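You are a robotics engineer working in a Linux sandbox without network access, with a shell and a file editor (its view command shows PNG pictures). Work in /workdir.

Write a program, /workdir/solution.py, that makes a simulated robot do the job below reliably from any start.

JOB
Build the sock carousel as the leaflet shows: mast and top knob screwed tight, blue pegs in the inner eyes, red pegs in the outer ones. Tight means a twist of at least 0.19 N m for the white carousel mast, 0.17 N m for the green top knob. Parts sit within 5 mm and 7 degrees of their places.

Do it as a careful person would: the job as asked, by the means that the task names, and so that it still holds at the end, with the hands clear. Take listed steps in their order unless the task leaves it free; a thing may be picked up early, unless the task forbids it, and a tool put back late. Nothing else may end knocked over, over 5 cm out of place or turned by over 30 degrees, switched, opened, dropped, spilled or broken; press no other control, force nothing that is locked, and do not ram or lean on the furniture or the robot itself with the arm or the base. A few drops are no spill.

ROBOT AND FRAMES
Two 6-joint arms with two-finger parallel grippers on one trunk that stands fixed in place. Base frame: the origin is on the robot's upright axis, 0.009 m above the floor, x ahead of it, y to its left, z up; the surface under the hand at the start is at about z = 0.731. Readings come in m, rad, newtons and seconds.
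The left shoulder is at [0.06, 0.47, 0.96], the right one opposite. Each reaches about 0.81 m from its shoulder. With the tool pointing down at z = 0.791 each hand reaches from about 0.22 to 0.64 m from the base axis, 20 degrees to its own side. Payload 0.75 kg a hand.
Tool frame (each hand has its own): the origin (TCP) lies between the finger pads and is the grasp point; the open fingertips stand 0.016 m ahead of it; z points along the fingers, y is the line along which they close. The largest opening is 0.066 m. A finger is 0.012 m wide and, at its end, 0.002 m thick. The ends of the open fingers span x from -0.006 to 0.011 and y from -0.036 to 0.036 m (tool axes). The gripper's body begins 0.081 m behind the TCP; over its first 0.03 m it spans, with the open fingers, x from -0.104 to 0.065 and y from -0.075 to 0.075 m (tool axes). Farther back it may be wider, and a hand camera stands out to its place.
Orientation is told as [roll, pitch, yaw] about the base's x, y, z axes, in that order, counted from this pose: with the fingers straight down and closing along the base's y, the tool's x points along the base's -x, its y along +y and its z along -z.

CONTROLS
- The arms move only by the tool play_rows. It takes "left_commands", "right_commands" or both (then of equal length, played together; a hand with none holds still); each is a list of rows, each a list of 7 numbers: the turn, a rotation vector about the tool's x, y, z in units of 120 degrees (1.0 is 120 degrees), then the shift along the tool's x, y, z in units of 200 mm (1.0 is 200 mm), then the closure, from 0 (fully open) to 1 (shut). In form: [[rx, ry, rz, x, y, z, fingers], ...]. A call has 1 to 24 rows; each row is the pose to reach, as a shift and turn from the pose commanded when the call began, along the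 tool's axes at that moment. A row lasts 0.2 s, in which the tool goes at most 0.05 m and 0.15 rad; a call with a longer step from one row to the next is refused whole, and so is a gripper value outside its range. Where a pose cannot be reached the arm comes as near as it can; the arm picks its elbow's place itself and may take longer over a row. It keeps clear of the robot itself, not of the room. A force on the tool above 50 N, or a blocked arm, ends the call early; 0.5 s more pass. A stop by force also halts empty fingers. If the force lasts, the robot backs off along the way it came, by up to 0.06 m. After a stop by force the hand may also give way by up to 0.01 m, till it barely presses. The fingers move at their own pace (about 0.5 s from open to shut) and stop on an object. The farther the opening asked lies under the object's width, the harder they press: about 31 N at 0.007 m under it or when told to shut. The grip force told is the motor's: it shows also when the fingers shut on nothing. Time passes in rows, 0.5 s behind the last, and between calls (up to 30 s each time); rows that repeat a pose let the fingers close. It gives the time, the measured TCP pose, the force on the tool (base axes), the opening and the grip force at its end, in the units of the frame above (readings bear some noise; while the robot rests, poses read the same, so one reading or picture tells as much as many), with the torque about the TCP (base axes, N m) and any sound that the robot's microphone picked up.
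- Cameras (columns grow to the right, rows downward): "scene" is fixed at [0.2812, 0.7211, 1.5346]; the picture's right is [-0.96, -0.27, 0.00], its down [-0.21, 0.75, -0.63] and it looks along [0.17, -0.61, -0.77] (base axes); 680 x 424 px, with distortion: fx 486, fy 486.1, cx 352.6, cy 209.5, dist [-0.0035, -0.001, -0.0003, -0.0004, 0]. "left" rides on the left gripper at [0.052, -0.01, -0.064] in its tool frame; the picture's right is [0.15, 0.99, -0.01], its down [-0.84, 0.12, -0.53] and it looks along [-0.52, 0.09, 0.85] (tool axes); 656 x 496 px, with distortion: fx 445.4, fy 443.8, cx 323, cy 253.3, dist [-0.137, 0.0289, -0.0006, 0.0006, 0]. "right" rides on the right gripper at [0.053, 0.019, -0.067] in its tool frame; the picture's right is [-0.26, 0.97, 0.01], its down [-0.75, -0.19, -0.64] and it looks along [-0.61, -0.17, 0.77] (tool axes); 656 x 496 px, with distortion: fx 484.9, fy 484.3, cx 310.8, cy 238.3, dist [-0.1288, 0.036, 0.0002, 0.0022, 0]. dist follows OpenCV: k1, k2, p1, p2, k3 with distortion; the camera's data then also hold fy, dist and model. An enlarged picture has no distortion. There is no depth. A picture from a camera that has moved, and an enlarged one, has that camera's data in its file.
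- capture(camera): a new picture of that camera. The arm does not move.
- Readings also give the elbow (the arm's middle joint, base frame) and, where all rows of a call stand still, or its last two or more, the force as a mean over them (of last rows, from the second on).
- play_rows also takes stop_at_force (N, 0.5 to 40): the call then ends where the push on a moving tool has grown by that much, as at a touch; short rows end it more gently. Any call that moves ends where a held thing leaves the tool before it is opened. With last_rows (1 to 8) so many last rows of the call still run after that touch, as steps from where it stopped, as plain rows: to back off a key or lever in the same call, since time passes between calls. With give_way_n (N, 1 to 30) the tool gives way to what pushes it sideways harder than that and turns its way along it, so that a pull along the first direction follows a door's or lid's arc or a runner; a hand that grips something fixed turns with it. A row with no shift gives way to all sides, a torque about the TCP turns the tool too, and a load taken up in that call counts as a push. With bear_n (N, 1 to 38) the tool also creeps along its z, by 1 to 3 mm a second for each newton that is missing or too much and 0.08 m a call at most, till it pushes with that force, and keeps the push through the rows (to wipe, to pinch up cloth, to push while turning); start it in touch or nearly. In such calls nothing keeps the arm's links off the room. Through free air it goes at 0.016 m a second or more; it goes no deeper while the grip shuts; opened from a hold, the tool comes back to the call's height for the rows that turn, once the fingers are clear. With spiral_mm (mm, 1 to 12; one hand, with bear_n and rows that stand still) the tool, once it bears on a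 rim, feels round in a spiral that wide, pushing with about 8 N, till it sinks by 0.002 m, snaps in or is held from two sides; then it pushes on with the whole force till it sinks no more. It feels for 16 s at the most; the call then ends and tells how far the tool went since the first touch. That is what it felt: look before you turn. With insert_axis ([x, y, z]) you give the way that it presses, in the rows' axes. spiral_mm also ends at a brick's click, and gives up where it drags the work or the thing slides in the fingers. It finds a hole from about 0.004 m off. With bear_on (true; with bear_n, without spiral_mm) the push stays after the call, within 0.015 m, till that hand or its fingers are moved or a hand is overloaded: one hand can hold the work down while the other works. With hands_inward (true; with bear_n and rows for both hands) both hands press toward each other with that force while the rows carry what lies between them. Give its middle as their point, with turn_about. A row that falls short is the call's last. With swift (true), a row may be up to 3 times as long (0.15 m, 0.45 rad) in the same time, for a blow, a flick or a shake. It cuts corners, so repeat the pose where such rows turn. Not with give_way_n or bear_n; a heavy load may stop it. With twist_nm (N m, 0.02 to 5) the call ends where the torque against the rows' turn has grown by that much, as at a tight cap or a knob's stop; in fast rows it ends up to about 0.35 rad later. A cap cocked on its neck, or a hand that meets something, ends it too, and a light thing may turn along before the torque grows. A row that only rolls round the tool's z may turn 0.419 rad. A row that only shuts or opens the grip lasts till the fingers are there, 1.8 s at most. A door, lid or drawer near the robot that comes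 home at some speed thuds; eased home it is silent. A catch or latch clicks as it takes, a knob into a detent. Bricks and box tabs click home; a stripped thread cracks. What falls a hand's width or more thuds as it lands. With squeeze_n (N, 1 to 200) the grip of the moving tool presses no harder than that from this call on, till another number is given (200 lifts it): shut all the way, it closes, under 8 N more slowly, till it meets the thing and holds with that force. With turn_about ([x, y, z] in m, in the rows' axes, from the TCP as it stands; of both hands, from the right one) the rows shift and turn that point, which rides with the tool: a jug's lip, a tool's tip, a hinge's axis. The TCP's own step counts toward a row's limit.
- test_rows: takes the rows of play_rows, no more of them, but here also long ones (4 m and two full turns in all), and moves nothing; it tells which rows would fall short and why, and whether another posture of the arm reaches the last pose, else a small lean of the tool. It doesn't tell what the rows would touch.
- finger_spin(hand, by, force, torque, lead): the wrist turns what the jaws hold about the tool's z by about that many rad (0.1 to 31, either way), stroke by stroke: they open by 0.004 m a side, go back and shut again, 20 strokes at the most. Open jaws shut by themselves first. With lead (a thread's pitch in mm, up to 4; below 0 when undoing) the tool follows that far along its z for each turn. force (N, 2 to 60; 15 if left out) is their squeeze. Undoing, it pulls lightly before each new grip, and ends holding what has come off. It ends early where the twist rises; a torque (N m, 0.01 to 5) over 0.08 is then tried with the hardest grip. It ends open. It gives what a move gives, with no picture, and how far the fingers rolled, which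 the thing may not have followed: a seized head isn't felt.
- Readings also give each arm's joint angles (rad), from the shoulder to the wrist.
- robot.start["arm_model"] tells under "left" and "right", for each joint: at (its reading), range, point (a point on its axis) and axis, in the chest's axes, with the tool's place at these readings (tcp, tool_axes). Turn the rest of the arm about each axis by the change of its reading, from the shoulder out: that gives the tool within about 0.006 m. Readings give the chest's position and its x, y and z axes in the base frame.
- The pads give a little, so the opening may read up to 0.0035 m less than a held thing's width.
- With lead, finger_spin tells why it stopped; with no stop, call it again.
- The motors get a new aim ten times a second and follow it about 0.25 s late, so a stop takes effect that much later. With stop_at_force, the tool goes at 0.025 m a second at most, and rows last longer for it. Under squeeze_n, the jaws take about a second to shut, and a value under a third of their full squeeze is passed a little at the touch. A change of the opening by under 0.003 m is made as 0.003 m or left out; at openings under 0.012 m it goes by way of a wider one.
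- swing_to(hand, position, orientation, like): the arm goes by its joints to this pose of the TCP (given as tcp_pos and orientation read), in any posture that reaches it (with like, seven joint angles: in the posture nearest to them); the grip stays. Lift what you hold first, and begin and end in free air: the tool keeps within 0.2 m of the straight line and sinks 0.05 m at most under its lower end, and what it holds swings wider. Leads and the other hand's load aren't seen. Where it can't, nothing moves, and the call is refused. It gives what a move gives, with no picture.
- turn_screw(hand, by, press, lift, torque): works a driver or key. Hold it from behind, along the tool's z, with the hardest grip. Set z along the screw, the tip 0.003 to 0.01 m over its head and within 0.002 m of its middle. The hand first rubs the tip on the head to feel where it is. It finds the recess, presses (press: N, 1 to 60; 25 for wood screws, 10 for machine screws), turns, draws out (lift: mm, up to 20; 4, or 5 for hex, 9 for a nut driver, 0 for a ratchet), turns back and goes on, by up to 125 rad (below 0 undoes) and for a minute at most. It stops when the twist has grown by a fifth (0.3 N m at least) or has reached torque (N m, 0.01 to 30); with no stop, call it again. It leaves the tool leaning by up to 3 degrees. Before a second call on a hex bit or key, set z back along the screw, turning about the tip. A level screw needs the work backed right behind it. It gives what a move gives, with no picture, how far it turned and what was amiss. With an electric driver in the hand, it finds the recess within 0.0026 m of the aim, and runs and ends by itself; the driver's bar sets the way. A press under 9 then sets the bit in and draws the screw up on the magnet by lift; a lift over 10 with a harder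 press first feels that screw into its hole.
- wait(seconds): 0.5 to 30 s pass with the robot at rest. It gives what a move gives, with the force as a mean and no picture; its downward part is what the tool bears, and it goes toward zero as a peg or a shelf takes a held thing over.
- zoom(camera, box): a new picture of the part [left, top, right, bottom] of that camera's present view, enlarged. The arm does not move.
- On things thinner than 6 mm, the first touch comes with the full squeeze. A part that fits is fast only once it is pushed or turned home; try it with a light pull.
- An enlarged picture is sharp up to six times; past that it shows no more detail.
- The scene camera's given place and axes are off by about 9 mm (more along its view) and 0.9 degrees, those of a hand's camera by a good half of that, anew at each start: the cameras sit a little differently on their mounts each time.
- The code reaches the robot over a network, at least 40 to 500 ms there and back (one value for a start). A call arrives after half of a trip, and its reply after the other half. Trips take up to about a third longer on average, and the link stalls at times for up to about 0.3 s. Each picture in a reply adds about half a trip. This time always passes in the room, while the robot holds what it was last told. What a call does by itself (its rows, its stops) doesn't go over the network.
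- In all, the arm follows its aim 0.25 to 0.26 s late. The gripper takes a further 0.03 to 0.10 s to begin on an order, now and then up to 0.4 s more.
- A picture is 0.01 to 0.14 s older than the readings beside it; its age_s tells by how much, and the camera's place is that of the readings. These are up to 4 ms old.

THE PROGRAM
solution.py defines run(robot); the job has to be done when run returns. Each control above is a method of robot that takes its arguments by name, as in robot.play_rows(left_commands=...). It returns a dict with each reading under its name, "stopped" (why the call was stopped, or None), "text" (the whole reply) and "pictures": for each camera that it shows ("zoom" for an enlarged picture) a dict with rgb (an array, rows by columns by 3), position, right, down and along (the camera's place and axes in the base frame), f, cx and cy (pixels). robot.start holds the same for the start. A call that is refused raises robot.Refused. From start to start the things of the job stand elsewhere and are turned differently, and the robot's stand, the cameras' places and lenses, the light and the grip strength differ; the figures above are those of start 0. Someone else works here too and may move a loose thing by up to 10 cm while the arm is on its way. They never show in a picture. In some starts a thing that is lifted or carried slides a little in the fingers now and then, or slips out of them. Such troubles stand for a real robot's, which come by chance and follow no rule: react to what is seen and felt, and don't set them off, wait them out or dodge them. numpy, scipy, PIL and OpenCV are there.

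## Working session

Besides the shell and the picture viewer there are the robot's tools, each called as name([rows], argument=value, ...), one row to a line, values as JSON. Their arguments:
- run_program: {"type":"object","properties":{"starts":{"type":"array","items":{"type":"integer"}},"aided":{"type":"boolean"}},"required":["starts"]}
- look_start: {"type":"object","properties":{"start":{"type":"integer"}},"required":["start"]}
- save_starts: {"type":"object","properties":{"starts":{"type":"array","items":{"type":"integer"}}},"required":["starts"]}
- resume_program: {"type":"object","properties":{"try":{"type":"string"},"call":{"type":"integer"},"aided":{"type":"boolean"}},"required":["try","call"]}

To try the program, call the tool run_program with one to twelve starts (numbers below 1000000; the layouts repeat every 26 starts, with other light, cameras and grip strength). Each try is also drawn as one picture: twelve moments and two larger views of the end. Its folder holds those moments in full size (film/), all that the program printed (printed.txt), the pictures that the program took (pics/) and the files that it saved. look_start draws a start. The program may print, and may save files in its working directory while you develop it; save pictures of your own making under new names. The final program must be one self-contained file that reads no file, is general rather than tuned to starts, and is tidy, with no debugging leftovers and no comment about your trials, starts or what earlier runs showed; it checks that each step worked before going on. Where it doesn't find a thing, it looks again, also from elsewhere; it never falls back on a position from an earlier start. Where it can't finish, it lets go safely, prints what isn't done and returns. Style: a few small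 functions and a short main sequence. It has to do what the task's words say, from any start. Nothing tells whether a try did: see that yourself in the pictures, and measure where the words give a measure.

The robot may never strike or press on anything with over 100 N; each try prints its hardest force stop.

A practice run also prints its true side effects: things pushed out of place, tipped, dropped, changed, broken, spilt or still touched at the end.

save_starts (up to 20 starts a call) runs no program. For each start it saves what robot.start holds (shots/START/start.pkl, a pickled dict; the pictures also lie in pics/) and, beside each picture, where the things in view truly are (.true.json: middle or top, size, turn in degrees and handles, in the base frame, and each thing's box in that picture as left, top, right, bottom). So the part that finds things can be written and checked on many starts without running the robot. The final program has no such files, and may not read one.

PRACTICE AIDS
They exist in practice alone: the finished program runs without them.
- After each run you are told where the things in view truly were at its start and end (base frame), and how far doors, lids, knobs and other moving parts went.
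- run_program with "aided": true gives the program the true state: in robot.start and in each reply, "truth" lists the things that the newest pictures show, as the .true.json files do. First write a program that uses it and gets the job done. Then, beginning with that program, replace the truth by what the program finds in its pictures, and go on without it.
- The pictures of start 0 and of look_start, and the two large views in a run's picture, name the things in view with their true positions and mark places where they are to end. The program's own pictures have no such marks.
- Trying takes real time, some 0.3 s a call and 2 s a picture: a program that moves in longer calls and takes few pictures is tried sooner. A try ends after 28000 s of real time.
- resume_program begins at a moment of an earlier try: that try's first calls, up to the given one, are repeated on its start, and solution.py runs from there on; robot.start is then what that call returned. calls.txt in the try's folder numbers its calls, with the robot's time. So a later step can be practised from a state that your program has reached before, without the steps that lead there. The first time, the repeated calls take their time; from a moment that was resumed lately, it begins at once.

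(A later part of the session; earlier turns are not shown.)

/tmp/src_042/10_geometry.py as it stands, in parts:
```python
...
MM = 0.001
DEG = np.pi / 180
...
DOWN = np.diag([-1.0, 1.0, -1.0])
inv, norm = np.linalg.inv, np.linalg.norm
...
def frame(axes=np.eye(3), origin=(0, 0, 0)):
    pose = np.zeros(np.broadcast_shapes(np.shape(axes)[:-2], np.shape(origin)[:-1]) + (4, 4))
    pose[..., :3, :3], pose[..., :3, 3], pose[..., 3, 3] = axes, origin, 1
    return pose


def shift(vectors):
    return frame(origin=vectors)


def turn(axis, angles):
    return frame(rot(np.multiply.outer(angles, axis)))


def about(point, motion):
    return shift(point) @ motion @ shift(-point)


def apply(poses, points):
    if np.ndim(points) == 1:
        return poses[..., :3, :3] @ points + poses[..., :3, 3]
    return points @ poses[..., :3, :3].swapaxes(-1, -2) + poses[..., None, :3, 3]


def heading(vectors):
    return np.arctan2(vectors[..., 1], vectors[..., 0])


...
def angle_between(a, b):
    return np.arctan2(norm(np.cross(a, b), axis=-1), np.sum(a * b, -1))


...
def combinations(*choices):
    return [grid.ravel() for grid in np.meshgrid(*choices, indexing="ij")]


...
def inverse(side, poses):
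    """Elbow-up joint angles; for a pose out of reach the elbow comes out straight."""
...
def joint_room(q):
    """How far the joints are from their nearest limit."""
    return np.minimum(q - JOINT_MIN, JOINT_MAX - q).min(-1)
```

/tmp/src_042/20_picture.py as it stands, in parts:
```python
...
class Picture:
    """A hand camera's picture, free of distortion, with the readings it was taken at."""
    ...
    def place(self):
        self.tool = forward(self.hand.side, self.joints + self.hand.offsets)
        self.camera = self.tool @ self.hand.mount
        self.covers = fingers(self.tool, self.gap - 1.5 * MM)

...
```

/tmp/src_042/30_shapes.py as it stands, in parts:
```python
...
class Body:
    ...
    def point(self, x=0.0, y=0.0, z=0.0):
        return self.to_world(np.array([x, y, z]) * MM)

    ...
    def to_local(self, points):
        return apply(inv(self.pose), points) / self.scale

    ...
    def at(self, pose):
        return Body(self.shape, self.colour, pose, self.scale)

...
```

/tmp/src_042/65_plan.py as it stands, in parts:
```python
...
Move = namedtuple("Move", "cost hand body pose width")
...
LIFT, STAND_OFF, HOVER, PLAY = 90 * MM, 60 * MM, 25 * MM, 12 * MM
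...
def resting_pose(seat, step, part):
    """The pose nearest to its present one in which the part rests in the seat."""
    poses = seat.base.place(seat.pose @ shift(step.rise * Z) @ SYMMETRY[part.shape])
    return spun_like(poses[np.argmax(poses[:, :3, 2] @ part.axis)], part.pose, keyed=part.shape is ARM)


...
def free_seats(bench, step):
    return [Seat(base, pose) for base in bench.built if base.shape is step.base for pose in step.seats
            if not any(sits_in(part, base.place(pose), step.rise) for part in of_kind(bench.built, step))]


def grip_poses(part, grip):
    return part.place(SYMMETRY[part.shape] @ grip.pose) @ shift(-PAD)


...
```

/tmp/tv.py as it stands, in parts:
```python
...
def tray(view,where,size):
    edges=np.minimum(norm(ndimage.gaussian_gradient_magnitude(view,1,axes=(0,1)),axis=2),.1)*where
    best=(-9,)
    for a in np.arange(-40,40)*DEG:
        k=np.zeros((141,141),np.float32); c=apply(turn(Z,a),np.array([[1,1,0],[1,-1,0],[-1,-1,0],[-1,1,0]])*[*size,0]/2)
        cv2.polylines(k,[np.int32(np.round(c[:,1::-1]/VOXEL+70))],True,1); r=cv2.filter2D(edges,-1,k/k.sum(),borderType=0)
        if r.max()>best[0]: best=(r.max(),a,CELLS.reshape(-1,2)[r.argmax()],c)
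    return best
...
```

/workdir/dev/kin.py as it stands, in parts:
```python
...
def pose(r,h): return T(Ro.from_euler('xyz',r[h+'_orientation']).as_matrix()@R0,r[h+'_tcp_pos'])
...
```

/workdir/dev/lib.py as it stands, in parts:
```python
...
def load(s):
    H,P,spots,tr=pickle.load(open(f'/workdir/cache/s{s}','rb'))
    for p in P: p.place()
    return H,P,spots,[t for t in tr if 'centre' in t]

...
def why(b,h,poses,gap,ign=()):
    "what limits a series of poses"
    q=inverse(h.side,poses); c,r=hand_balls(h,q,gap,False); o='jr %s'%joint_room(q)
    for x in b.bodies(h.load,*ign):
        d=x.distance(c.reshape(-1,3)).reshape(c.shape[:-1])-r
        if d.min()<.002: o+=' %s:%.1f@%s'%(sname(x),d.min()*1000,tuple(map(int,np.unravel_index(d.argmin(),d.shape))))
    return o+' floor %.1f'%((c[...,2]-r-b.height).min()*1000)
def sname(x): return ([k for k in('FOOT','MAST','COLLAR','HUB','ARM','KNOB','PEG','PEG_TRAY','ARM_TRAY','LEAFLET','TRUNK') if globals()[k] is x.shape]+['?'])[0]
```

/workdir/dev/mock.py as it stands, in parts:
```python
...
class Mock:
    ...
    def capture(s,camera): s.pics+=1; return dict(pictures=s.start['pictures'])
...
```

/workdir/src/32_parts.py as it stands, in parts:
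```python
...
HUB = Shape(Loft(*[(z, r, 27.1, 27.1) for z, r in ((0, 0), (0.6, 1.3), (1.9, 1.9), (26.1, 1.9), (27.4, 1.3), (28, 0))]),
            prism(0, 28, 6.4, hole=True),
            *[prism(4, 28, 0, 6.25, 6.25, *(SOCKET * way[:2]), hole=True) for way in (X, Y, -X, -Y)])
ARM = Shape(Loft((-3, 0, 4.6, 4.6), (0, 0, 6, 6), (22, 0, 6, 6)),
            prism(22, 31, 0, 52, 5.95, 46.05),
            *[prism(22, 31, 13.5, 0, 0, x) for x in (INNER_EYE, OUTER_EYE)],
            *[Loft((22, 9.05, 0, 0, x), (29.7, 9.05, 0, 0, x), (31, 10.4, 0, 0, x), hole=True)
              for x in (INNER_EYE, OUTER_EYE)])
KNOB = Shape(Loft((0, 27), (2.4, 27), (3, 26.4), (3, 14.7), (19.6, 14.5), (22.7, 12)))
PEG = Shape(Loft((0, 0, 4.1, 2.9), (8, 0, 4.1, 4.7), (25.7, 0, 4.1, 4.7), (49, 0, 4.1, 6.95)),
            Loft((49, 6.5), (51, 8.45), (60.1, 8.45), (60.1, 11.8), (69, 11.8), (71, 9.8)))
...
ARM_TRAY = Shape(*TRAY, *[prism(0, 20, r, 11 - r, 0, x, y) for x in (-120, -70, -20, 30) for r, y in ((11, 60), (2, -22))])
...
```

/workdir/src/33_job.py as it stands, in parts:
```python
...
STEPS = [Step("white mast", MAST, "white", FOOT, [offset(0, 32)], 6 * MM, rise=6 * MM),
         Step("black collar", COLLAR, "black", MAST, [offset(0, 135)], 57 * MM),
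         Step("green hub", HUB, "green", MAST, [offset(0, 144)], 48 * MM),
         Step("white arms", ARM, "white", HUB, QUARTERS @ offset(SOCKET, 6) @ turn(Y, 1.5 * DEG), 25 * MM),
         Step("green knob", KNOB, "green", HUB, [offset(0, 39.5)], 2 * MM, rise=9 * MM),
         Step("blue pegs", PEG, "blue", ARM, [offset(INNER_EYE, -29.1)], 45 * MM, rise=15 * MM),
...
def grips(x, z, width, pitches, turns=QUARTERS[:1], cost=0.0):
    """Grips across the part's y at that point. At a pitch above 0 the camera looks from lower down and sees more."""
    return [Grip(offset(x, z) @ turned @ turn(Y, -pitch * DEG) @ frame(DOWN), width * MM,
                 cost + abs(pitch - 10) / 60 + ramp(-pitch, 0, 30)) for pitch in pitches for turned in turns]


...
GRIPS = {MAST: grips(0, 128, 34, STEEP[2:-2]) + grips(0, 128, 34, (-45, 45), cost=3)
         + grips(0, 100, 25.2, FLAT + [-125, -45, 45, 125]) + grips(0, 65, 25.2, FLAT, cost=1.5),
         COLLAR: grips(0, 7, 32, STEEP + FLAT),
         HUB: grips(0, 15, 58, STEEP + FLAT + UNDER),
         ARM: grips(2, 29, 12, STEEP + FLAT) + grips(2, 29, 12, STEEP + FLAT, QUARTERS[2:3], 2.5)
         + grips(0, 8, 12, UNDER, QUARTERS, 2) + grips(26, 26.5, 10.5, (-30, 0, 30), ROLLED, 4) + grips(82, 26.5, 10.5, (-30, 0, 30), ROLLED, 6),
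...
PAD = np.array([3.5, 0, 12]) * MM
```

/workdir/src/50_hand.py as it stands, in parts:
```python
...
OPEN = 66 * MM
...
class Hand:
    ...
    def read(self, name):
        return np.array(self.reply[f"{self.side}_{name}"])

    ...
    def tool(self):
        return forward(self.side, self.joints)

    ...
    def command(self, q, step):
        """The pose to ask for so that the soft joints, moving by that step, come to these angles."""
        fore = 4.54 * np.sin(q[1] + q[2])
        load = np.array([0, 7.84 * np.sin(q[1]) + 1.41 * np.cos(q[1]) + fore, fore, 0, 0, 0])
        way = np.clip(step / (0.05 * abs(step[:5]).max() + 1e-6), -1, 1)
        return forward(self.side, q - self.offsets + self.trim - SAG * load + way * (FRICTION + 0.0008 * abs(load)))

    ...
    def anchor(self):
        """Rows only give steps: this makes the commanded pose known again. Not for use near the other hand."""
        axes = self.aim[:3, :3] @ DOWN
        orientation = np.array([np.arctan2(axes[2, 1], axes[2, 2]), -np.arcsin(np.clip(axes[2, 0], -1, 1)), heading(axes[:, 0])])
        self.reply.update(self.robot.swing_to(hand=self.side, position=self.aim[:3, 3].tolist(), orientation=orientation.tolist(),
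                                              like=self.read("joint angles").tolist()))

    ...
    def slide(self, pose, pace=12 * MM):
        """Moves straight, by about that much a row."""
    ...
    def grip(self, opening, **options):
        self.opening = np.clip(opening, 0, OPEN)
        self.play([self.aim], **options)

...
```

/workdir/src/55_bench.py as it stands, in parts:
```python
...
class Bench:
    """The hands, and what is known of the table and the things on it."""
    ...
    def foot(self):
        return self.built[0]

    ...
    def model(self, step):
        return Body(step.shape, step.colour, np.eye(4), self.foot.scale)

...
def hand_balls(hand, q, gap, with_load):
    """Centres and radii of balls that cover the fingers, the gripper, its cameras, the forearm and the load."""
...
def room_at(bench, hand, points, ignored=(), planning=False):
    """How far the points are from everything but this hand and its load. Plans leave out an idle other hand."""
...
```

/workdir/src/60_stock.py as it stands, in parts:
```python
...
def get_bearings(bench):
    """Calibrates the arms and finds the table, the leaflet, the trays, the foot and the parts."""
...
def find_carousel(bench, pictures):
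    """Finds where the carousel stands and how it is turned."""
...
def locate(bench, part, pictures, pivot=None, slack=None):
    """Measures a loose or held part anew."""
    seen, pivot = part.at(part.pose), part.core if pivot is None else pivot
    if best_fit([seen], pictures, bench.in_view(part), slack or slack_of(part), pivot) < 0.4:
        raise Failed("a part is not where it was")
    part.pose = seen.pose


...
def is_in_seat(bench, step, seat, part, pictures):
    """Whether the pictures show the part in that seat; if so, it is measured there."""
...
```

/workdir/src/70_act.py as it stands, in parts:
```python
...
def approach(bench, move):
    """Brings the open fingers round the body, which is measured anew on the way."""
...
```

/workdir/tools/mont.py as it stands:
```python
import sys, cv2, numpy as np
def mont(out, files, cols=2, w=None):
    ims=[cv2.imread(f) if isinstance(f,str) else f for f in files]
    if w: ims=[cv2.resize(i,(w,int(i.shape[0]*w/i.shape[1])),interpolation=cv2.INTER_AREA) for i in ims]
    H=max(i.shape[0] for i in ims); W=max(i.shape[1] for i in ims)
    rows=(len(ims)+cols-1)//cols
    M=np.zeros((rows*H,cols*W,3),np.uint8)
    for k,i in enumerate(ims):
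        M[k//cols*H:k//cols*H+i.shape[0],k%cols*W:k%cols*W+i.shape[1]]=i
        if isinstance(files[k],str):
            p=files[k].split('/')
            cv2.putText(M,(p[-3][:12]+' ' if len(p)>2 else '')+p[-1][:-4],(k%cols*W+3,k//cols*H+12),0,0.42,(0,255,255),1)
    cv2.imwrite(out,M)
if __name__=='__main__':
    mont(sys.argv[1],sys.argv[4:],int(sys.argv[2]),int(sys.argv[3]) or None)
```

```bash
cd /workdir; cat > dev/rebuild.py <<'EOF'
"python dev/rebuild.py RUN STARTS: caches (k = known things, p = bench+pictures) from the survey pictures of an untraced run"
import sys,json; sys.path[:0]=['/workdir/dev']
import warnings; warnings.simplefilter("ignore")
import lib; from lib import *
Bench.__getstate__=lambda s:{k:v for k,v in s.__dict__.items() if k!='errors'}
class R:
    class Refused(Exception): pass
def picture(b,f):
    h=b.hands['right' in f]; d=json.load(open(f[:-3]+'json')); d['rgb']=cv2.imread(f)[...,::-1]
    T=frame(Rotation.from_matrix(np.c_[d['right'],d['down'],d['along']]).as_matrix(),d['position'])@inv(h.told_mount)
    h.reply[h.side+'_tcp_pos']=T[:3,3]; h.reply[h.side+'_orientation']=Rotation.from_matrix(T[:3,:3]@DOWN).as_euler('xyz')
    return Picture(h,d)
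if __name__=='__main__':
  for n in sys.argv[2:]:
    R.start=pickle.load(open(f'/workdir/shots/{n}/start.pkl','rb')); b=Bench(R); t0=time.time()
    fs=sorted(glob.glob(f'/workdir/runs/{sys.argv[1]}_start{n}/pics/*.png'),key=lambda f:int(f.split('/')[-1].split('_')[0]))[3:27]
    P=[picture(b,f) for f in fs]; lib.survey=lambda b:P; get_bearings(b)
    pickle.dump((b.fixtures[1:]+b.trays+b.built+b.loose,b.trays,b.table),open(f'/workdir/cache/k{n}','wb')); pickle.dump((b,P),open(f'/workdir/cache/p{n}','wb'))
    print(n,'%.0fs scale %.3f'%(time.time()-t0,b.foot.scale),len(b.loose),' '.join('%s(%.0f %.0f %.0f)/%.0f/%.2f'%(sname(x),*(1000*(x.core-b.height*Z)),angle_between(x.axis,Z)/DEG,x.share) for x in b.loose if x.shape not in (PEG,ARM) or not x.upright or x.share<.5),flush=True)
EOF
export OMP_NUM_THREADS=1; (python dev/rebuild.py 045 18 23 24 22 13 14 > /tmp/a.txt 2>&1 &) ; python dev/rebuild.py 045 15 16 17 19 20 21 > /tmp/b.txt 2>&1; sleep 20; cat /tmp/a.txt /tmp/b.txt
```

```text
18 78s scale 1.019 16 MAST(595 -302 14)/88/0.85 COLLAR(536 321 6)/1/0.78 HUB(489 439 15)/0/0.86 KNOB(597 -94 12)/1/0.92
23 61s scale 1.075 16 MAST(436 -336 14)/88/0.97 COLLAR(546 269 7)/0/0.65 HUB(459 458 17)/0/0.71 KNOB(494 -149 12)/1/0.98
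24 66s scale 1.068 16 MAST(518 -242 72)/0/0.89 COLLAR(533 291 8)/0/0.82 HUB(500 389 17)/0/0.90 KNOB(559 -80 13)/1/0.95
22 62s scale 1.064 16 MAST(472 -333 17)/88/0.97 COLLAR(502 263 7)/1/0.86 HUB(400 464 13)/0/0.85 KNOB(614 -95 13)/1/0.91
13 63s scale 0.932 16 MAST(489 -317 13)/89/0.87 COLLAR(511 266 5)/1/0.87 HUB(570 -133 14)/0/0.86 KNOB(485 353 10)/1/0.97
14 68s scale 1.035 16 MAST(484 -437 71)/0/0.68 COLLAR(572 159 5)/0/0.75 HUB(588 237 13)/0/0.93 KNOB(554 -235 12)/1/0.92
15 59s scale 0.959 16 MAST(494 -304 14)/88/0.95 COLLAR(528 328 5)/1/0.75 HUB(543 404 14)/0/0.87 KNOB(511 -137 11)/1/0.96
16 63s scale 0.958 16 MAST(617 -263 65)/0/0.58 COLLAR(539 226 9)/0/0.74 HUB(542 318 18)/1/0.66 KNOB(599 -186 10)/1/0.97
17 63s scale 1.016 16 MAST(294 -371 13)/88/0.91 COLLAR(593 189 6)/1/0.72 HUB(620 270 16)/2/0.86 KNOB(464 -202 11)/1/0.97
19 62s scale 0.925 16 MAST(408 -277 63)/0/0.95 COLLAR(495 256 5)/0/0.88 HUB(487 347 13)/0/0.83 KNOB(429 -178 11)/0/0.99
20 64s scale 0.992 16 MAST(571 -260 13)/88/0.94 COLLAR(533 315 6)/1/0.84 HUB(554 413 15)/0/0.65 KNOB(565 -85 11)/1/0.99
21 71s scale 1.053 16 MAST(458 -333 14)/88/0.97 COLLAR(570 261 7)/1/0.87 HUB(514 346 16)/0/0.70 KNOB(547 -139 12)/1/0.94
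```

```bash
cd /workdir; export OMP_NUM_THREADS=1; (python dev/mock.py 18 22 > /tmp/a.txt 2>&1 &) ; python dev/mock.py 24 20 > /tmp/b.txt 2>&1; sleep 15; cat /tmp/a.txt /tmp/b.txt
```

```text
18 (569 732) [look 5] (506 625) m:R105/7.4 c:L10/0.4 h:L10/0.7 a:L-0/0.9 a:L0/0.9 a:L10/1.0 SPIN-45 a:L0/0.9 Setback (green knob): no hand can get at the part
Setback (green knob): no hand can get at the part
Setback (green knob): no hand can get at the part
Setback (green knob): no hand can get at the part
Setback (green knob): no hand can get at the part
Setback (green knob): no hand can get at the part
Setback (green knob): no hand can get at the part
Giving up: no hand can get at the part. Not done: green knob, blue pegs, red pegs, the last check of tightness.
| sim 743 calls 331 pics 103 cpu 25
22 (609 725) [look 5] (503 618) m:R75/2.3 c:L10/0.4 h:L10/2.1 a:L10/0.7 a:L0/0.8 a:L0/0.8 SPIN45 a:L0/1.0 k:R31/1.9 b:R18/0.4 b:R25/0.6 b:R45/1.1 SPIN135 b:R18/0.4 r:R25/0.5 r:R45/1.5 SPIN45 r:R10/0.2 SPIN180 r:R10/0.2 The carousel is built.
| sim 1565 calls 737 pics 218 cpu 33
24 (523 613) (494 583) m:R31/0.5 c:L10/0.3 h:L10/2.1 a:L10/0.7 a:L0/0.8 a:L-0/0.8 SPIN-45 a:L0/0.8 k:R25/0.4 b:R10/0.2 b:R25/0.6 b:R31/0.8 b:R45/1.5 r:R10/0.1 r:R37/0.9 SPIN90 r:R10/0.2 SPIN90 r:R10/0.2 The carousel is built.
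| sim 1676 calls 752 pics 237 cpu 32
20 (526 788) [look 5] (499 615) m:R75/2.1 c:L10/0.5 h:L10/0.4 a:L-0/1.0 a:L0/1.0 a:L10/1.1 SPIN-45 a:L-0/1.5 k:R25/0.9 b:R18/0.3 b:R25/0.7 b:R37/0.9 SPIN180 b:R25/0.6 r:R10/0.1 r:R45/1.0 SPIN-135 r:R25/0.5 SPIN-90 r:R31/0.7 The carousel is built.
| sim 1711 calls 771 pics 248 cpu 38
```

```bash
cd /workdir; cat runs/045_start24/printed.txt; cat > /tmp/x.py <<'EOF'
import sys; sys.path[:0]=['/workdir/dev']
import lib; from lib import *
b,P=pickle.load(open('/workdir/cache/p18','rb'))
k=[x for x in b.loose if x.shape is KNOB][0]; h=b.hands[1]
L=b.fixtures[1]; print(L.pose, L.to_local(k.core))
for g in GRIPS[KNOB][:19]:
    ps=grip_poses(k,g)
    for i,p in enumerate(ps):
        way=np.array([p @ shift(-STAND_OFF * c * Z) for c in (1, 0.4, 0)] + [shift(LIFT * c * Z) @ p for c in (0.4, 1)])
        q=inverse('right',way)
        if joint_room(q).min()>0.03 and i%2==0: print('%.0f yaw %.0f'%(np.arctan2(-g.pose[0,2],-g.pose[2,2])/DEG,heading(p[:3,2])/DEG),why(b,h,way,g.width+PLAY).split(']')[1])
EOF
OMP_NUM_THREADS=1 python /tmp/x.py | head -70
```

```text
Setback (green knob): the part did not stay in its seat
Setback (green knob): no hand can get at the part
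Setback (green knob): no hand can get at the part
Setback (green knob): no hand can get at the part
Setback (green knob): no hand can get at the part
The carousel is built.
[[-0.3   0.48  0.83  0.7 ]
 [ 0.95  0.15  0.26  0.21]
 [ 0.    0.87 -0.5   0.84]
 [ 0.    0.    0.    1.  ]] [-0.26 -0.18 -0.12]
45 yaw 0  PEG_TRAY:-9.7@(2, 4) PEG:1.8@(1, 6) PEG:-21.2@(2, 3) PEG:-21.2@(2, 4) floor 8.6
45 yaw 59  PEG_TRAY:-24.7@(2, 7) PEG:-21.0@(3, 6) PEG:-10.0@(1, 6) PEG:-24.9@(0, 6) PEG:-15.1@(2, 0) PEG:-21.0@(2, 1) PEG:-28.0@(2, 7) floor 8.4
35 yaw 0  PEG_TRAY:-5.5@(2, 7) PEG:-12.8@(2, 7) PEG:-8.9@(2, 4) floor 8.8
35 yaw 59  PEG_TRAY:-18.2@(2, 6) PEG:-18.3@(2, 6) PEG:-2.5@(1, 6) PEG:-9.2@(2, 0) PEG:-8.9@(2, 1) PEG:-16.2@(2, 7) floor 8.6
25 yaw 0  PEG_TRAY:-3.2@(2, 6) PEG:-1.6@(2, 6) PEG:0.8@(2, 4) floor 9.2
25 yaw 58  PEG_TRAY:-2.4@(2, 6) PEG:-10.0@(2, 6) PEG:0.5@(2, 0) PEG:1.1@(2, 7) PEG:-13.6@(2, 6) floor 9.0
-25 yaw 0  PEG_TRAY:-9.9@(2, 5) PEG:-7.9@(2, 5) floor 9.2
-25 yaw 29  PEG_TRAY:-15.4@(2, 5) PEG:-14.9@(2, 5) PEG:-5.8@(2, 5) floor 9.2
-25 yaw 58  PEG_TRAY:-16.6@(2, 5) PEG:-15.4@(2, 5) PEG:-2.4@(1, 5) floor 9.0
-31 yaw 0  PEG_TRAY:-10.4@(2, 5) PEG:-4.9@(2, 5) PEG:-1.1@(2, 0) floor 9.0
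-31 yaw 29  PEG_TRAY:-15.1@(2, 5) PEG:-11.3@(2, 5) PEG:-4.3@(3, 5) floor 8.9
-31 yaw 59  PEG_TRAY:-16.7@(2, 5) PEG:-1.3@(2, 4) PEG:-12.3@(2, 5) PEG:-7.4@(1, 5) floor 8.8
-37 yaw 0  PEG_TRAY:-10.0@(2, 5) PEG:-6.8@(2, 1) PEG:-6.9@(2, 0) floor 8.8
-37 yaw 30  PEG_TRAY:-13.8@(2, 5) PEG:-11.3@(3, 5) PEG:-5.9@(2, 1) PEG:0.4@(2, 0) floor 8.8
-37 yaw 59  PEG_TRAY:-15.6@(2, 5) PEG:-7.2@(2, 4) PEG:-12.8@(3, 5) PEG:-12.5@(1, 5) floor 8.6
-45 yaw 0  PEG_TRAY:-8.9@(3, 5) PEG:-16.4@(2, 1) PEG:-16.2@(2, 0) floor 8.7
-45 yaw 59  PEG_TRAY:-15.7@(1, 5) PEG:-16.5@(2, 4) PEG:-16.1@(2, 3) PEG:-8.9@(1, 5) floor 8.5
75 yaw 60  PEG_TRAY:-40.6@(2, 58) PEG:-27.1@(0, 3) PEG:-6.8@(0, 8) PEG:-42.6@(1, 58) PEG:-25.6@(3, 1) PEG:-25.4@(3, 8) floor -72.7
60 yaw 0  PEG_TRAY:-31.2@(2, 6) PEG:-9.0@(0, 4) PEG:-25.6@(2, 3) PEG:-11.0@(2, 4) floor -31.2
60 yaw 60  PEG_TRAY:-34.9@(0, 6) PEG:-18.5@(3, 6) PEG:-6.6@(1, 6) PEG:-43.4@(0, 6) PEG:-1.5@(3, 0) PEG:-31.2@(2, 1) PEG:-35.2@(2, 8) floor -30.2
-60 yaw 0  PEG_TRAY:-25.9@(2, 1) PEG:-5.6@(0, 0) PEG:-29.5@(2, 1) PEG:-17.6@(2, 0) floor -10.9
-60 yaw 60  PEG_TRAY:-25.6@(2, 3) PEG:-12.5@(1, 8) PEG:-2.4@(0, 8) PEG:-2.6@(0, 8) PEG:-6.9@(2, 4) PEG:-37.1@(2, 3) PEG:-30.9@(2, 8) floor -10.4
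-75 yaw 60  PEG_TRAY:-36.4@(2, 58) PEG:-28.8@(0, 1) PEG:-10.0@(1, 9) PEG:-42.4@(1, 58) PEG:-25.3@(3, 3) PEG:-27.0@(3, 8) floor -36.5
```

```bash
cd /workdir; cat > /tmp/x.py <<'EOF'
import sys; sys.path[:0]=['/workdir/dev']
import lib; from lib import *
b,P=pickle.load(open('/workdir/cache/p18','rb'))
k=[x for x in b.loose if x.shape is KNOB][0]; h=b.hands[1]
for z in (12,17):
  for lean in (0,-10,10,-20,20):
    pitch,yaw=combinations(np.arange(-45,46,2),np.arange(0,360,5))
    p=shift(k.point(z=z))@turn(Z,yaw*DEG)@turn(X,lean*DEG)@turn(Y,-pitch*DEG)@frame(DOWN)@shift(-PAD)
    way=np.stack([p @ shift(-STAND_OFF * c * Z) for c in (1, 0.4, 0)] + [shift(LIFT * c * Z) @ p for c in (0.4, 1)],1)
    q=inverse('right',way); ok=joint_room(q).min(1)>.03
    c,r=hand_balls(h,q[ok],.041,False); room=(room_at(b,h,c,planning=True).min(1)-r)[:,:10].min(1)
    i=np.argsort(-room)[:5]; print(z,lean,[(int(pitch[ok][j]),int(yaw[ok][j]),round(room[j]*1000,1)) for j in i])
EOF
OMP_NUM_THREADS=1 python /tmp/x.py | sed 's/np.float64//g'; ls runs/045_start24/pics | grep png | sort -n | sed -n '85,200p' | sed 's/.png//; s/eft//; s/ight//' | tr '\n' ' '
```

```text
12 0 [(-19, 230, (1.6)), (-19, 200, (1.3)), (-27, 175, (-0.9)), (33, 355, (-2.4)), (31, 355, (-2.5))]
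12 -10 [(-17, 190, (3.9)), (-17, 195, (3.8)), (-17, 185, (2.9)), (-17, 180, (-0.2)), (-19, 185, (-0.2))]
12 10 [(-17, 235, (-3.2)), (-17, 240, (-3.3)), (-17, 245, (-3.3)), (-17, 250, (-3.3)), (-17, 255, (-3.4))]
12 -20 [(-11, 185, (-2.5)), (-13, 185, (-3.3)), (-11, 180, (-3.7)), (-15, 185, (-4.4)), (-9, 175, (-5.3))]
12 20 [(-11, 245, (-4.5)), (5, 335, (-5.7)), (9, 340, (-6.1)), (7, 340, (-6.4)), (-23, 210, (-6.6))]
17 0 [(-19, 230, (6.7)), (-19, 195, (6.4)), (-19, 200, (6.3)), (33, 350, (3.0)), (-21, 230, (2.3))]
17 -10 [(-17, 195, (8.8)), (-15, 190, (7.8)), (-17, 190, (5.1)), (-15, 185, (5.0)), (-19, 195, (4.7))]
17 10 [(-15, 240, (2.9)), (-15, 245, (2.9)), (-15, 250, (2.9)), (-15, 255, (2.8)), (-17, 235, (1.9))]
17 -20 [(-11, 185, (1.5)), (-9, 180, (-1.1)), (-13, 185, (-1.5)), (-11, 180, (-3.8)), (-15, 185, (-4.4))]
17 20 [(15, 15, (-4.5)), (-11, 245, (-4.5)), (9, 350, (-5.6)), (5, 335, (-5.8)), (7, 345, (-5.8))]
389_l 394_l 398_l 400_l 407_l 411_l 416_l 418_l 422_l 426_l 428_l 433_l 437_l 442_l 444_l 449_l 453_l 455_l 461_l 466_l 469_l 471_l 480_l 484_l 487_l 492_l 497_l 499_l 504_l 508_l 515_r 517_r 521_r 524_r 526_l 529_l 530_r 533_r 535_l 538_l 539_r 541_r 543_l 546_l 547_r 549_r 552_l 556_l 557_r 561_r 566_l 570_l 574_l 577_l 580_l 583_l 586_l 589_l 592_l 595_l 598_l 601_l 604_l 608_l 614_r 617_r 620_r 623_r 626_r 629_r 632_r 635_r 638_r 642_r 645_r 648_r 654_l 658_l 662_l 665_l 669_l 673_l 677_l 680_l 683_l 687_l 690_l 693_l 696_l 699_l 702_l 705_l 708_l 711_l 714_l 720_r 723_r 726_r 730_r 733_r 736_r 739_r 742_r 745_r 748_r 751_r 754_r 760_l 764_l 768_l 771_l 774_l 778_l 783_l 787_l 790_l 
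```

```bash
cd /workdir; P=runs/045_start24/pics; python tools/mont.py view/a.png 3 520 $P/543_left.png $P/546_left.png $P/547_right.png $P/552_left.png $P/556_left.png $P/557_right.png $P/561_right.png $P/566_left.png $P/570_left.png
```

```text
(no output)
```

View /workdir/view/a.png

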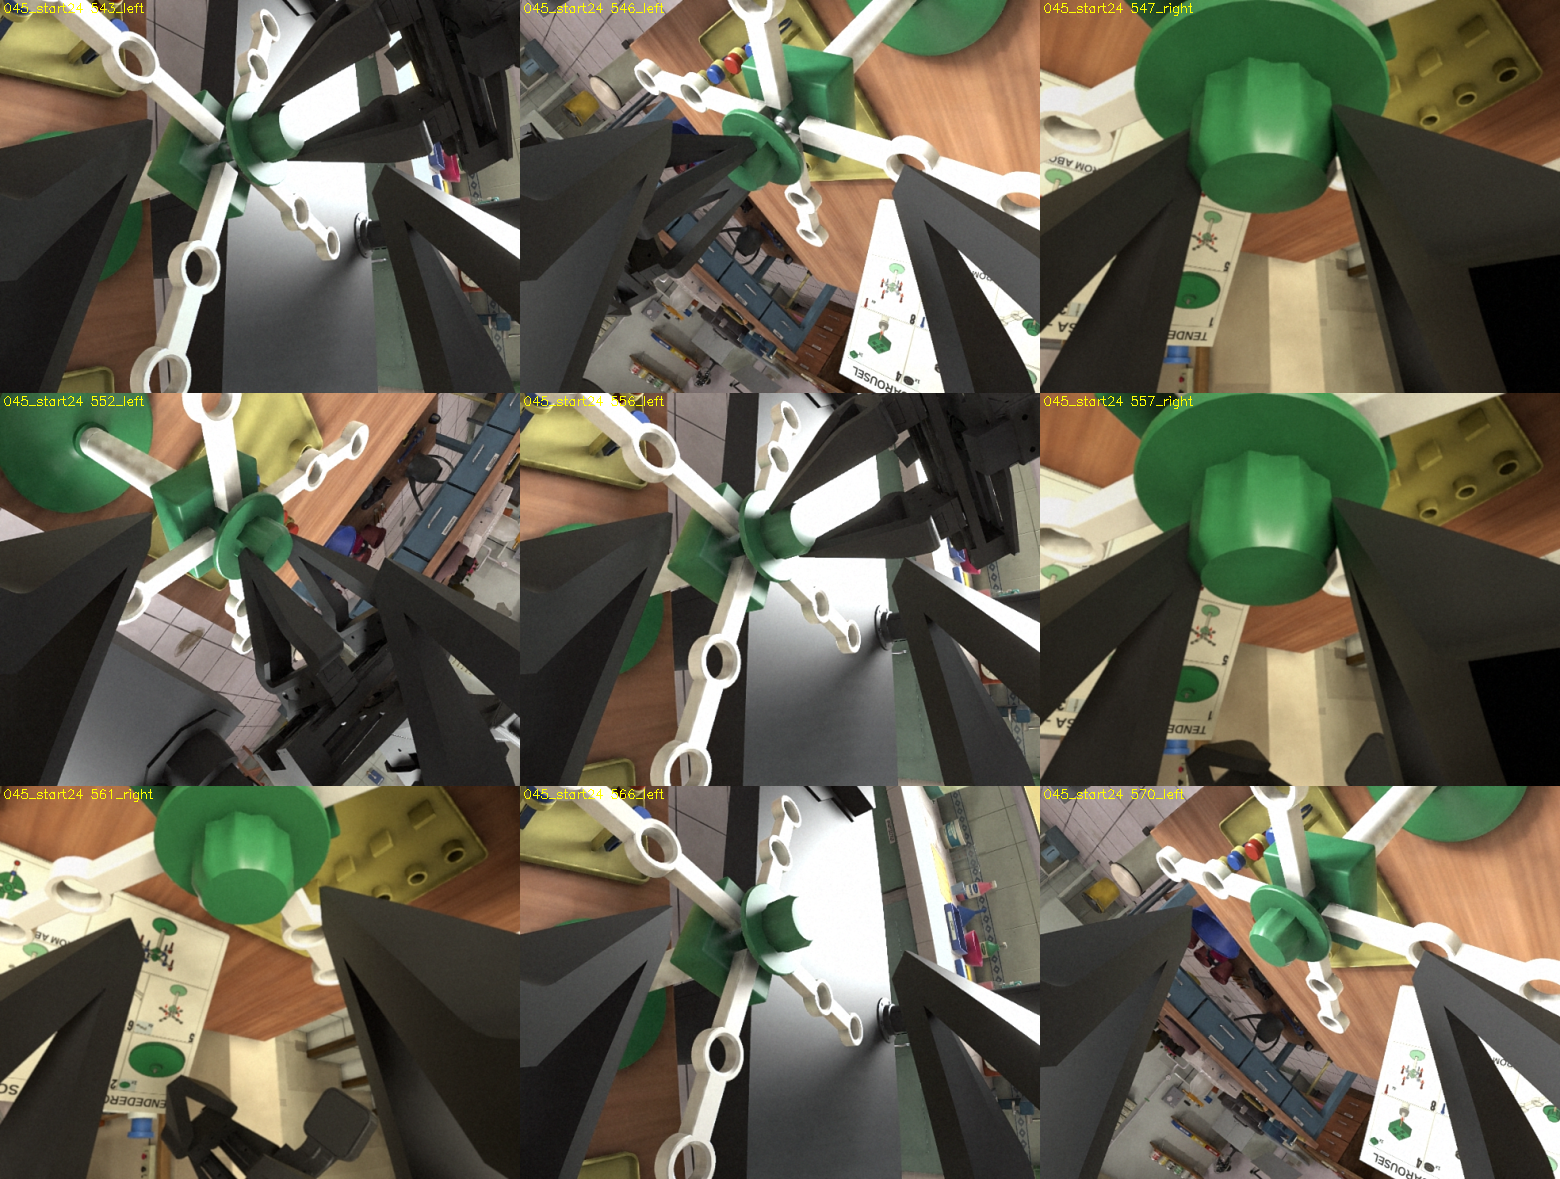

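```bash
cd /workdir; ls runs/045_start24/pics | grep png | sort -n | sed -n '200,290p' | sed 's/.png//; s/eft//; s/ight//' | tr '\n' ' '; cat > /tmp/x24.py <<'EOF'
import sys; sys.path[:0]=['/workdir/dev']
import lib; from lib import *; from rebuild import picture
b,P=pickle.load(open('/workdir/cache/p24','rb'))
F={int(f.split('/')[-1].split('_')[0]):f for f in glob.glob('/workdir/runs/045_start24/pics/*.png')}
pics=lambda a,c:[picture(b,F[k]) for k in sorted(F) if a<=k<=c]
for st in STEPS[:4]:
    for s in free_seats(b,st): b.built.append(b.model(st).at(s.base.place(s.pose)))
    b.loose=[x for x in b.loose if x.shape is not st.shape]
b.loose=[x for x in b.loose if x.shape is not KNOB]
find_carousel(b,pics(574,648)); print(b.foot.point())
pickle.dump(b,open('/tmp/b24','wb'))
st=STEPS[4]; seat=free_seats(b,st)[0]
_f=lib.fit
def f(bs,*a,**k):
    m=_f(bs,*a,**k)
    if bs[0].shape is KNOB: print('  %.2f %.0f'%m,1000*apply(inv(seat.base.place(seat.pose)),bs[0].point()),'%.1f'%(angle_between(bs[0].axis,Z)/DEG))
    return m
lib.fit=f
for a,c in ((566,570),(566,566),(570,570),(654,658),(760,764)):
    part=b.model(st).at(resting_pose(seat,st,b.model(st))); print(a,c,is_in_seat(b,st,seat,part,pics(a,c)),1000*seat.base.point())
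EOF
OMP_NUM_THREADS=1 python /tmp/x24.py
```

```text
790_l 793_l 796_l 799_l 802_l 806_l 809_l 812_l 816_l 820_l 823_l 829_r 832_r 836_r 839_r 842_r 845_r 848_r 851_r 855_r 859_r 862_r 868_l 872_l 876_l 879_l 884_l 887_l 891_l 895_l 898_l 902_l 905_l 908_l 911_l 914_l 917_l 920_l 923_l 927_l 930_l 936_r 939_r 942_r 945_r 948_r 951_r 954_r 957_r 960_r 964_r 967_r 973_l 978_l 981_l 984_l 987_l 990_l 994_l 997_l 1000_l 1003_l 1006_l 1010_l 1013_l 1016_l 1019_l 1022_l 1025_l 1028_l 1034_r 1037_r 1040_r 1043_r 1046_r 1049_r 1052_r 1055_r 1058_r 1061_r 1064_r 1067_r 1074_l 1077_l 1080_l 1082_l 1088_l 1100_l 1111_l 1122_l 1133_l [0.31 0.05 0.74]
  0.22 9 [ 0.16 -0.54  5.51] 2.9
  0.37 77 [0.05 0.12 7.93] 1.3
  0.31 72 [0.21 0.12 7.89] 0.7
566 570 False [314.38  51.55 927.77]
  0.21 -13 [-0.08 -0.18 -1.41] 0.6
  0.30 63 [ 0.13 -0.15  7.85] 1.5
  0.27 60 [ 0.13 -0.05  8.56] 1.3
566 566 False [313.5   51.39 926.88]
  0.78 108 [-0.43  0.04  7.36] 1.2
  0.76 102 [-0.36  0.1   7.41] 1.0
  0.76 108 [-0.27  0.16  7.51] 0.7
570 570 True [314.48  51.14 927.88]
  0.18 -29 [-0.34 -0.24  3.72] 2.1
  0.47 107 [-0.7   0.07  7.51] 1.0
  0.46 105 [-0.55  0.11  7.58] 1.0
654 658 False [314.4   51.48 927.71]
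  0.25 25 [ 0.79 -0.16  5.86] 1.4
  0.28 64 [0.66 0.25 8.69] 2.0
  0.24 63 [0.85 0.07 9.07] 1.6
760 764 False [314.37  51.44 927.85]
```

```bash
cd /workdir; cat > dev/wedge.py <<'EOF'
import lib; from lib import *
def run(robot):
    b,P=pickle.load(open('/workdir/cache/p23','rb')); rep=dict(robot.start)
    for h in b.hands: h.robot=robot; h.reply=rep; h.goal=h.joints; h.aim=h.command(h.goal,np.zeros(6))
    h=b.hands[0]; h.opening=0; h.anchor()
    hub=[x for x in b.loose if x.shape is HUB][0]; tray=[x for x in b.trays if x.shape is ARM_TRAY][0]
    print('hub in tray',tray.to_local(hub.point())*1000,'yaw',(hub.yaw-tray.yaw)/DEG)
    def tell(tag):
        tr=robot.capture(camera='left')['truth']
        print(tag,'p',h.tool[:3,3]*1000,'F',h.read('force'),'T',h.read('ft_torque'),'gap %.1f'%(h.gap*1000),h.stopped and h.stopped[:40],*['%s %s y%.0f t%.1f'%(t['name'][-4:],np.array(t['centre'])*1000,t['yaw'],t['tilt']) for t in tr if 'centre' in t and ('hub' in t['name'] or 'arm tray' in t['name'])])
    T=h.tool; tell('0')
    for z in (6,12,24):
        h.slide(shift(z*MM*Z)@T); tell('z%d'%z)
    T=shift(24*MM*Z)@T; c=hub.point()+24*MM*Z
    for a in (8,16,24,32,40):
        h.slide(about(c,turn(tray.pose[:3,0],a*DEG))@T); tell('a%d'%a)
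    h.slide(T); tell('back')
EOF
cat > solution.py <<'EOF'
import sys; sys.path[:0]=['/workdir/dev','/workdir/tools']
def run(robot):
    import wedge; wedge.run(robot)
EOF
```

```text
(no output)
```

resume_program(try="045_start23", call=322, aided=true)

```text
start 23: the program ran to its end; ended at 623 s after 20 calls; force stops 0; side effects: sc hub is still touched; picture: runs/047_start23/film.png
truly, at the start (base frame, m): weighted carousel foot middle [0.478, 0.058, 0.763], turned -134.0 degrees; black thrust collar middle [0.543, 0.275, 0.747], turned 141.0 degrees; green square hub middle [0.456, 0.464, 0.758], turned -4.0 degrees; white carousel arm middle [0.329, 0.328, 0.76], turned 88.0 degrees; blue swivel peg middle [0.382, -0.216, 0.785], turned 131.0 degrees; red swivel peg middle [0.394, -0.113, 0.785], turned -96.0 degrees; white carousel arm middle [0.395, 0.359, 0.758], turned 86.0 degrees; blue swivel peg middle [0.388, -0.165, 0.785], turned -81.0 degrees; red swivel peg middle [0.292, -0.154, 0.785], turned -97.0 degrees; white carousel arm middle [0.436, 0.339, 0.759], turned 84.0 degrees; blue swivel peg middle [0.286, -0.205, 0.785], turned 97.0 degrees; red swivel peg middle [0.28, -0.257, 0.785], turned -89.0 degrees; white carousel arm middle [0.49, 0.365, 0.757], turned 68.0 degrees; blue swivel peg middle [0.297, -0.103, 0.785], turned -94.0 degrees; red swivel peg middle [0.377, -0.268, 0.785], turned -96.0 degrees; white carousel mast middle [0.473, -0.335, 0.755], turned 176.0 degrees
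truly, at the end (base frame, m): weighted carousel foot middle [0.329, 0.055, 0.763], turned -131.0 degrees; black thrust collar middle [0.329, 0.055, 0.925], turned 95.0 degrees; green square hub middle [0.455, 0.464, 0.777], turned -5.0 degrees; white carousel arm middle [0.326, 0.33, 0.769], turned 87.0 degrees; blue swivel peg middle [0.382, -0.216, 0.785], turned 131.0 degrees; red swivel peg middle [0.394, -0.113, 0.785], turned -96.0 degrees; white carousel arm middle [0.393, 0.36, 0.769], turned 85.0 degrees; blue swivel peg middle [0.388, -0.165, 0.785], turned -81.0 degrees; red swivel peg middle [0.292, -0.154, 0.785], turned -97.0 degrees; white carousel arm middle [0.433, 0.339, 0.768], turned 83.0 degrees; blue swivel peg middle [0.286, -0.205, 0.785], turned 97.0 degrees; red swivel peg middle [0.28, -0.257, 0.785], turned -89.0 degrees; white carousel arm middle [0.488, 0.365, 0.768], turned 68.0 degrees; blue swivel peg middle [0.297, -0.103, 0.785], turned -94.0 degrees; white carousel mast middle [0.329, 0.055, 0.879], turned 175.0 degrees; green top knob middle [0.497, -0.145, 0.755], turned -32.0 degrees
hub in tray [-13.51 111.39   2.89] yaw -90.00678494481285
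0 p [460.75 461.95 771.14] F [ 2.5 -0.9 -0.1] T [ 0.09 -0.11 -0.05] gap 61.9 None  hub [456. 464. 758.] y-4 t0.0
z6 p [459.75 461.3  774.24] F [  4.7  -0.9 -13.1] T [ 0.16 -0.52 -0.14] gap 61.9 None  hub [455. 463. 761.] y-4 t1.0
z12 p [458.55 461.44 779.63] F [  1.9   0.2 -13.6] T [ 0.21 -0.56 -0.09] gap 61.9 None  hub [454. 463. 766.] y-4 t2.0
z24 p [459.35 460.87 791.75] F [  0.2  -0.1 -14. ] T [ 0.16 -0.58 -0.12] gap 61.9 None  hub [455. 463. 778.] y-4 t5.0
a8 p [460.22 458.94 794.61] F [-10.    4.1   2. ] T [-0.61 -0.12 -0.17] gap 61.6 None  hub [456. 463. 780.] y-4 t6.0
a16 p [458.9  456.65 792.86] F [-9.7  4.6  1.1] T [-0.51  0.   -0.09] gap 61.9 None  hub [454. 463. 779.] y-4 t5.0
a24 p [458.2  455.09 792.49] F [-11.    4.5   1.6] T [-0.53  0.04 -0.12] gap 61.9 None  hub [454. 462. 779.] y-4 t5.0
a32 p [458.68 452.92 791.28] F [-11.2   7.3   2.9] T [-0.54 -0.07 -0.19] gap 61.9 None  hub [454. 462. 778.] y-4 t5.0
a40 p [458.49 449.39 790.15] F [-9.8  8.   2.9] T [-0.55 -0.08 -0.23] gap 61.9 None  hub [454. 460. 778.] y-4 t5.0
back p [459.04 460.54 791.35] F [  9.5  -1.5 -12.1] T [ 0.42  0.03 -0.1 ] gap 61.6 None  hub [455. 464. 777.] y-5 t4.0
```

```bash
cd /workdir; python - <<'EOF'
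s=open('dev/wedge.py').read()
s=s[:s.index("    T=h.tool; tell('0')")]+'''    T=h.tool; tell('0')
    c=hub.point()+tray.pose[:3,0]*.031
    for a in (6,12,18,24,30):
        h.slide(about(c,turn(tray.pose[:3,1],a*DEG))@T); tell('a%d'%a)
    T2=h.tool
    for z in (12,30):
        h.slide(shift(z*MM*Z)@T2); tell('z%d'%z)
    h.slide(shift(.04*Z)@T); tell('back')
'''
open('dev/wedge.py','w').write(s)
EOF
```

```text
(no output)
```

resume_program(try="045_start23", call=322, aided=true)

```text
start 23: the program ran to its end; ended at 622 s after 18 calls; force stops 0; side effects: sc hub is still touched; picture: runs/048_start23/film.png
truly, at the start (base frame, m): weighted carousel foot middle [0.478, 0.058, 0.763], turned -134.0 degrees; black thrust collar middle [0.543, 0.275, 0.747], turned 141.0 degrees; green square hub middle [0.456, 0.464, 0.758], turned -4.0 degrees; white carousel arm middle [0.329, 0.328, 0.76], turned 88.0 degrees; blue swivel peg middle [0.382, -0.216, 0.785], turned 131.0 degrees; red swivel peg middle [0.394, -0.113, 0.785], turned -96.0 degrees; white carousel arm middle [0.395, 0.359, 0.758], turned 86.0 degrees; blue swivel peg middle [0.388, -0.165, 0.785], turned -81.0 degrees; red swivel peg middle [0.292, -0.154, 0.785], turned -97.0 degrees; white carousel arm middle [0.436, 0.339, 0.759], turned 84.0 degrees; blue swivel peg middle [0.286, -0.205, 0.785], turned 97.0 degrees; red swivel peg middle [0.28, -0.257, 0.785], turned -89.0 degrees; white carousel arm middle [0.49, 0.365, 0.757], turned 68.0 degrees; blue swivel peg middle [0.297, -0.103, 0.785], turned -94.0 degrees; red swivel peg middle [0.377, -0.268, 0.785], turned -96.0 degrees; white carousel mast middle [0.473, -0.335, 0.755], turned 176.0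 degrees
truly, at the end (base frame, m): weighted carousel foot middle [0.329, 0.055, 0.763], turned -131.0 degrees; black thrust collar middle [0.329, 0.055, 0.925], turned 95.0 degrees; green square hub middle [0.453, 0.467, 0.79], turned -4.0 degrees; white carousel arm middle [0.347, 0.336, 0.769], turned 90.0 degrees; blue swivel peg middle [0.382, -0.216, 0.785], turned 131.0 degrees; red swivel peg middle [0.394, -0.113, 0.785], turned -96.0 degrees; white carousel arm middle [0.403, 0.366, 0.775], turned 86.0 degrees; blue swivel peg middle [0.388, -0.165, 0.785], turned -81.0 degrees; red swivel peg middle [0.292, -0.154, 0.785], turned -97.0 degrees; white carousel arm middle [0.459, 0.35, 0.77], turned 90.0 degrees; blue swivel peg middle [0.286, -0.205, 0.785], turned 97.0 degrees; red swivel peg middle [0.28, -0.257, 0.785], turned -89.0 degrees; white carousel arm middle [0.555, 0.363, 0.782], turned 69.0 degrees; blue swivel peg middle [0.297, -0.103, 0.785], turned -94.0 degrees; white carousel mast middle [0.329, 0.055, 0.879], turned 175.0 degrees; green top knob middle [0.497, -0.145, 0.755], turned -32.0 degrees
hub in tray [-13.51 111.39   2.89] yaw -90.00678494481285
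0 p [460.75 461.95 771.14] F [ 2.6 -0.9 -0.2] T [ 0.09 -0.07 -0.04] gap 61.9 None  hub [456. 464. 758.] y-4 t0.0
a6 p [465.14 461.83 775.91] F [-12.7   1.    4.3] T [-0.16 -1.41 -0.33] gap 62.3 None  hub [459. 464. 764.] y-4 t2.0
a12 p [470.26 461.49 781.13] F [-13.6   2.3   6.3] T [-0.22 -1.81 -0.34] gap 63.0 None  hub [463. 464. 771.] y-4 t5.0
a18 p [477.14 460.97 787.21] F [-15.7   2.    9.7] T [-0.36 -2.49 -0.26] gap 64.0 None  hub [469. 463. 776.] y-4 t7.0
a24 p [481.88 460.97 791.05] F [-17.9   2.6  14. ] T [-0.48 -3.01 -0.26] gap 65.5 None  hub [473. 463. 779.] y-4 t9.0
a30 p [489.6  461.63 800.66] F [-22.    2.8  21.3] T [-0.76 -3.81 -0.36] gap 66.1 None  hub [479. 464. 789.] y-5 t12.0
z12 p [489.79 461.24 809.37] F [  4.1   0.1 -11.8] T [ 0.09 -0.42  0.04] gap 66.1 None  hub [480. 463. 798.] y-5 t13.0
z30 p [490.47 461.26 826.79] F [  2.7  -0.7 -11.9] T [ 0.11 -0.6   0.09] gap 65.8 None  hub [480. 464. 815.] y-5 t15.0
back p [458.18 464.67 807.96] F [14.8  0.1 -7.3] T [-0.11  0.82  0.01] gap 61.6 None  hub [453. 467. 790.] y-4 t7.0
```

```bash
cd /workdir; python - <<'EOF'
s=open('dev/wedge.py').read()
s=s[:s.index("    T=h.tool; tell('0')")]+'''    h.grip(OPEN); h.slide(shift(.06*Z)@h.tool)
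    locate(b,hub,[h.capture()])
    ps=grip_poses(hub,grips(0,15,58,[0])[0]); ps=[p for p in ps if abs(p[:3,1]@tray.pose[:3,1])>.9]; p=min(ps,key=lambda p:abs(inverse('left',p)[5]))
    approach(b,Move(0,h,hub,p,.062)); h.grip(0)
    T=h.tool; tell('0')
    for a in (6,12,18,24,30,30,30):
        h.slide(about(hub.point(),turn(tray.pose[:3,0],a*DEG))@shift(-a*.4*MM*Z)@T); tell('a%d'%a)
    rep.update(robot.wait(seconds=20)); tell('w')
    T2=h.tool
    for z in (12,30):
        h.slide(shift(z*MM*Z)@T2); tell('z%d'%z)
    h.slide(shift(.04*Z)@T); tell('back')
'''
open('dev/wedge.py','w').write(s)
EOF
```

```text
(no output)
```

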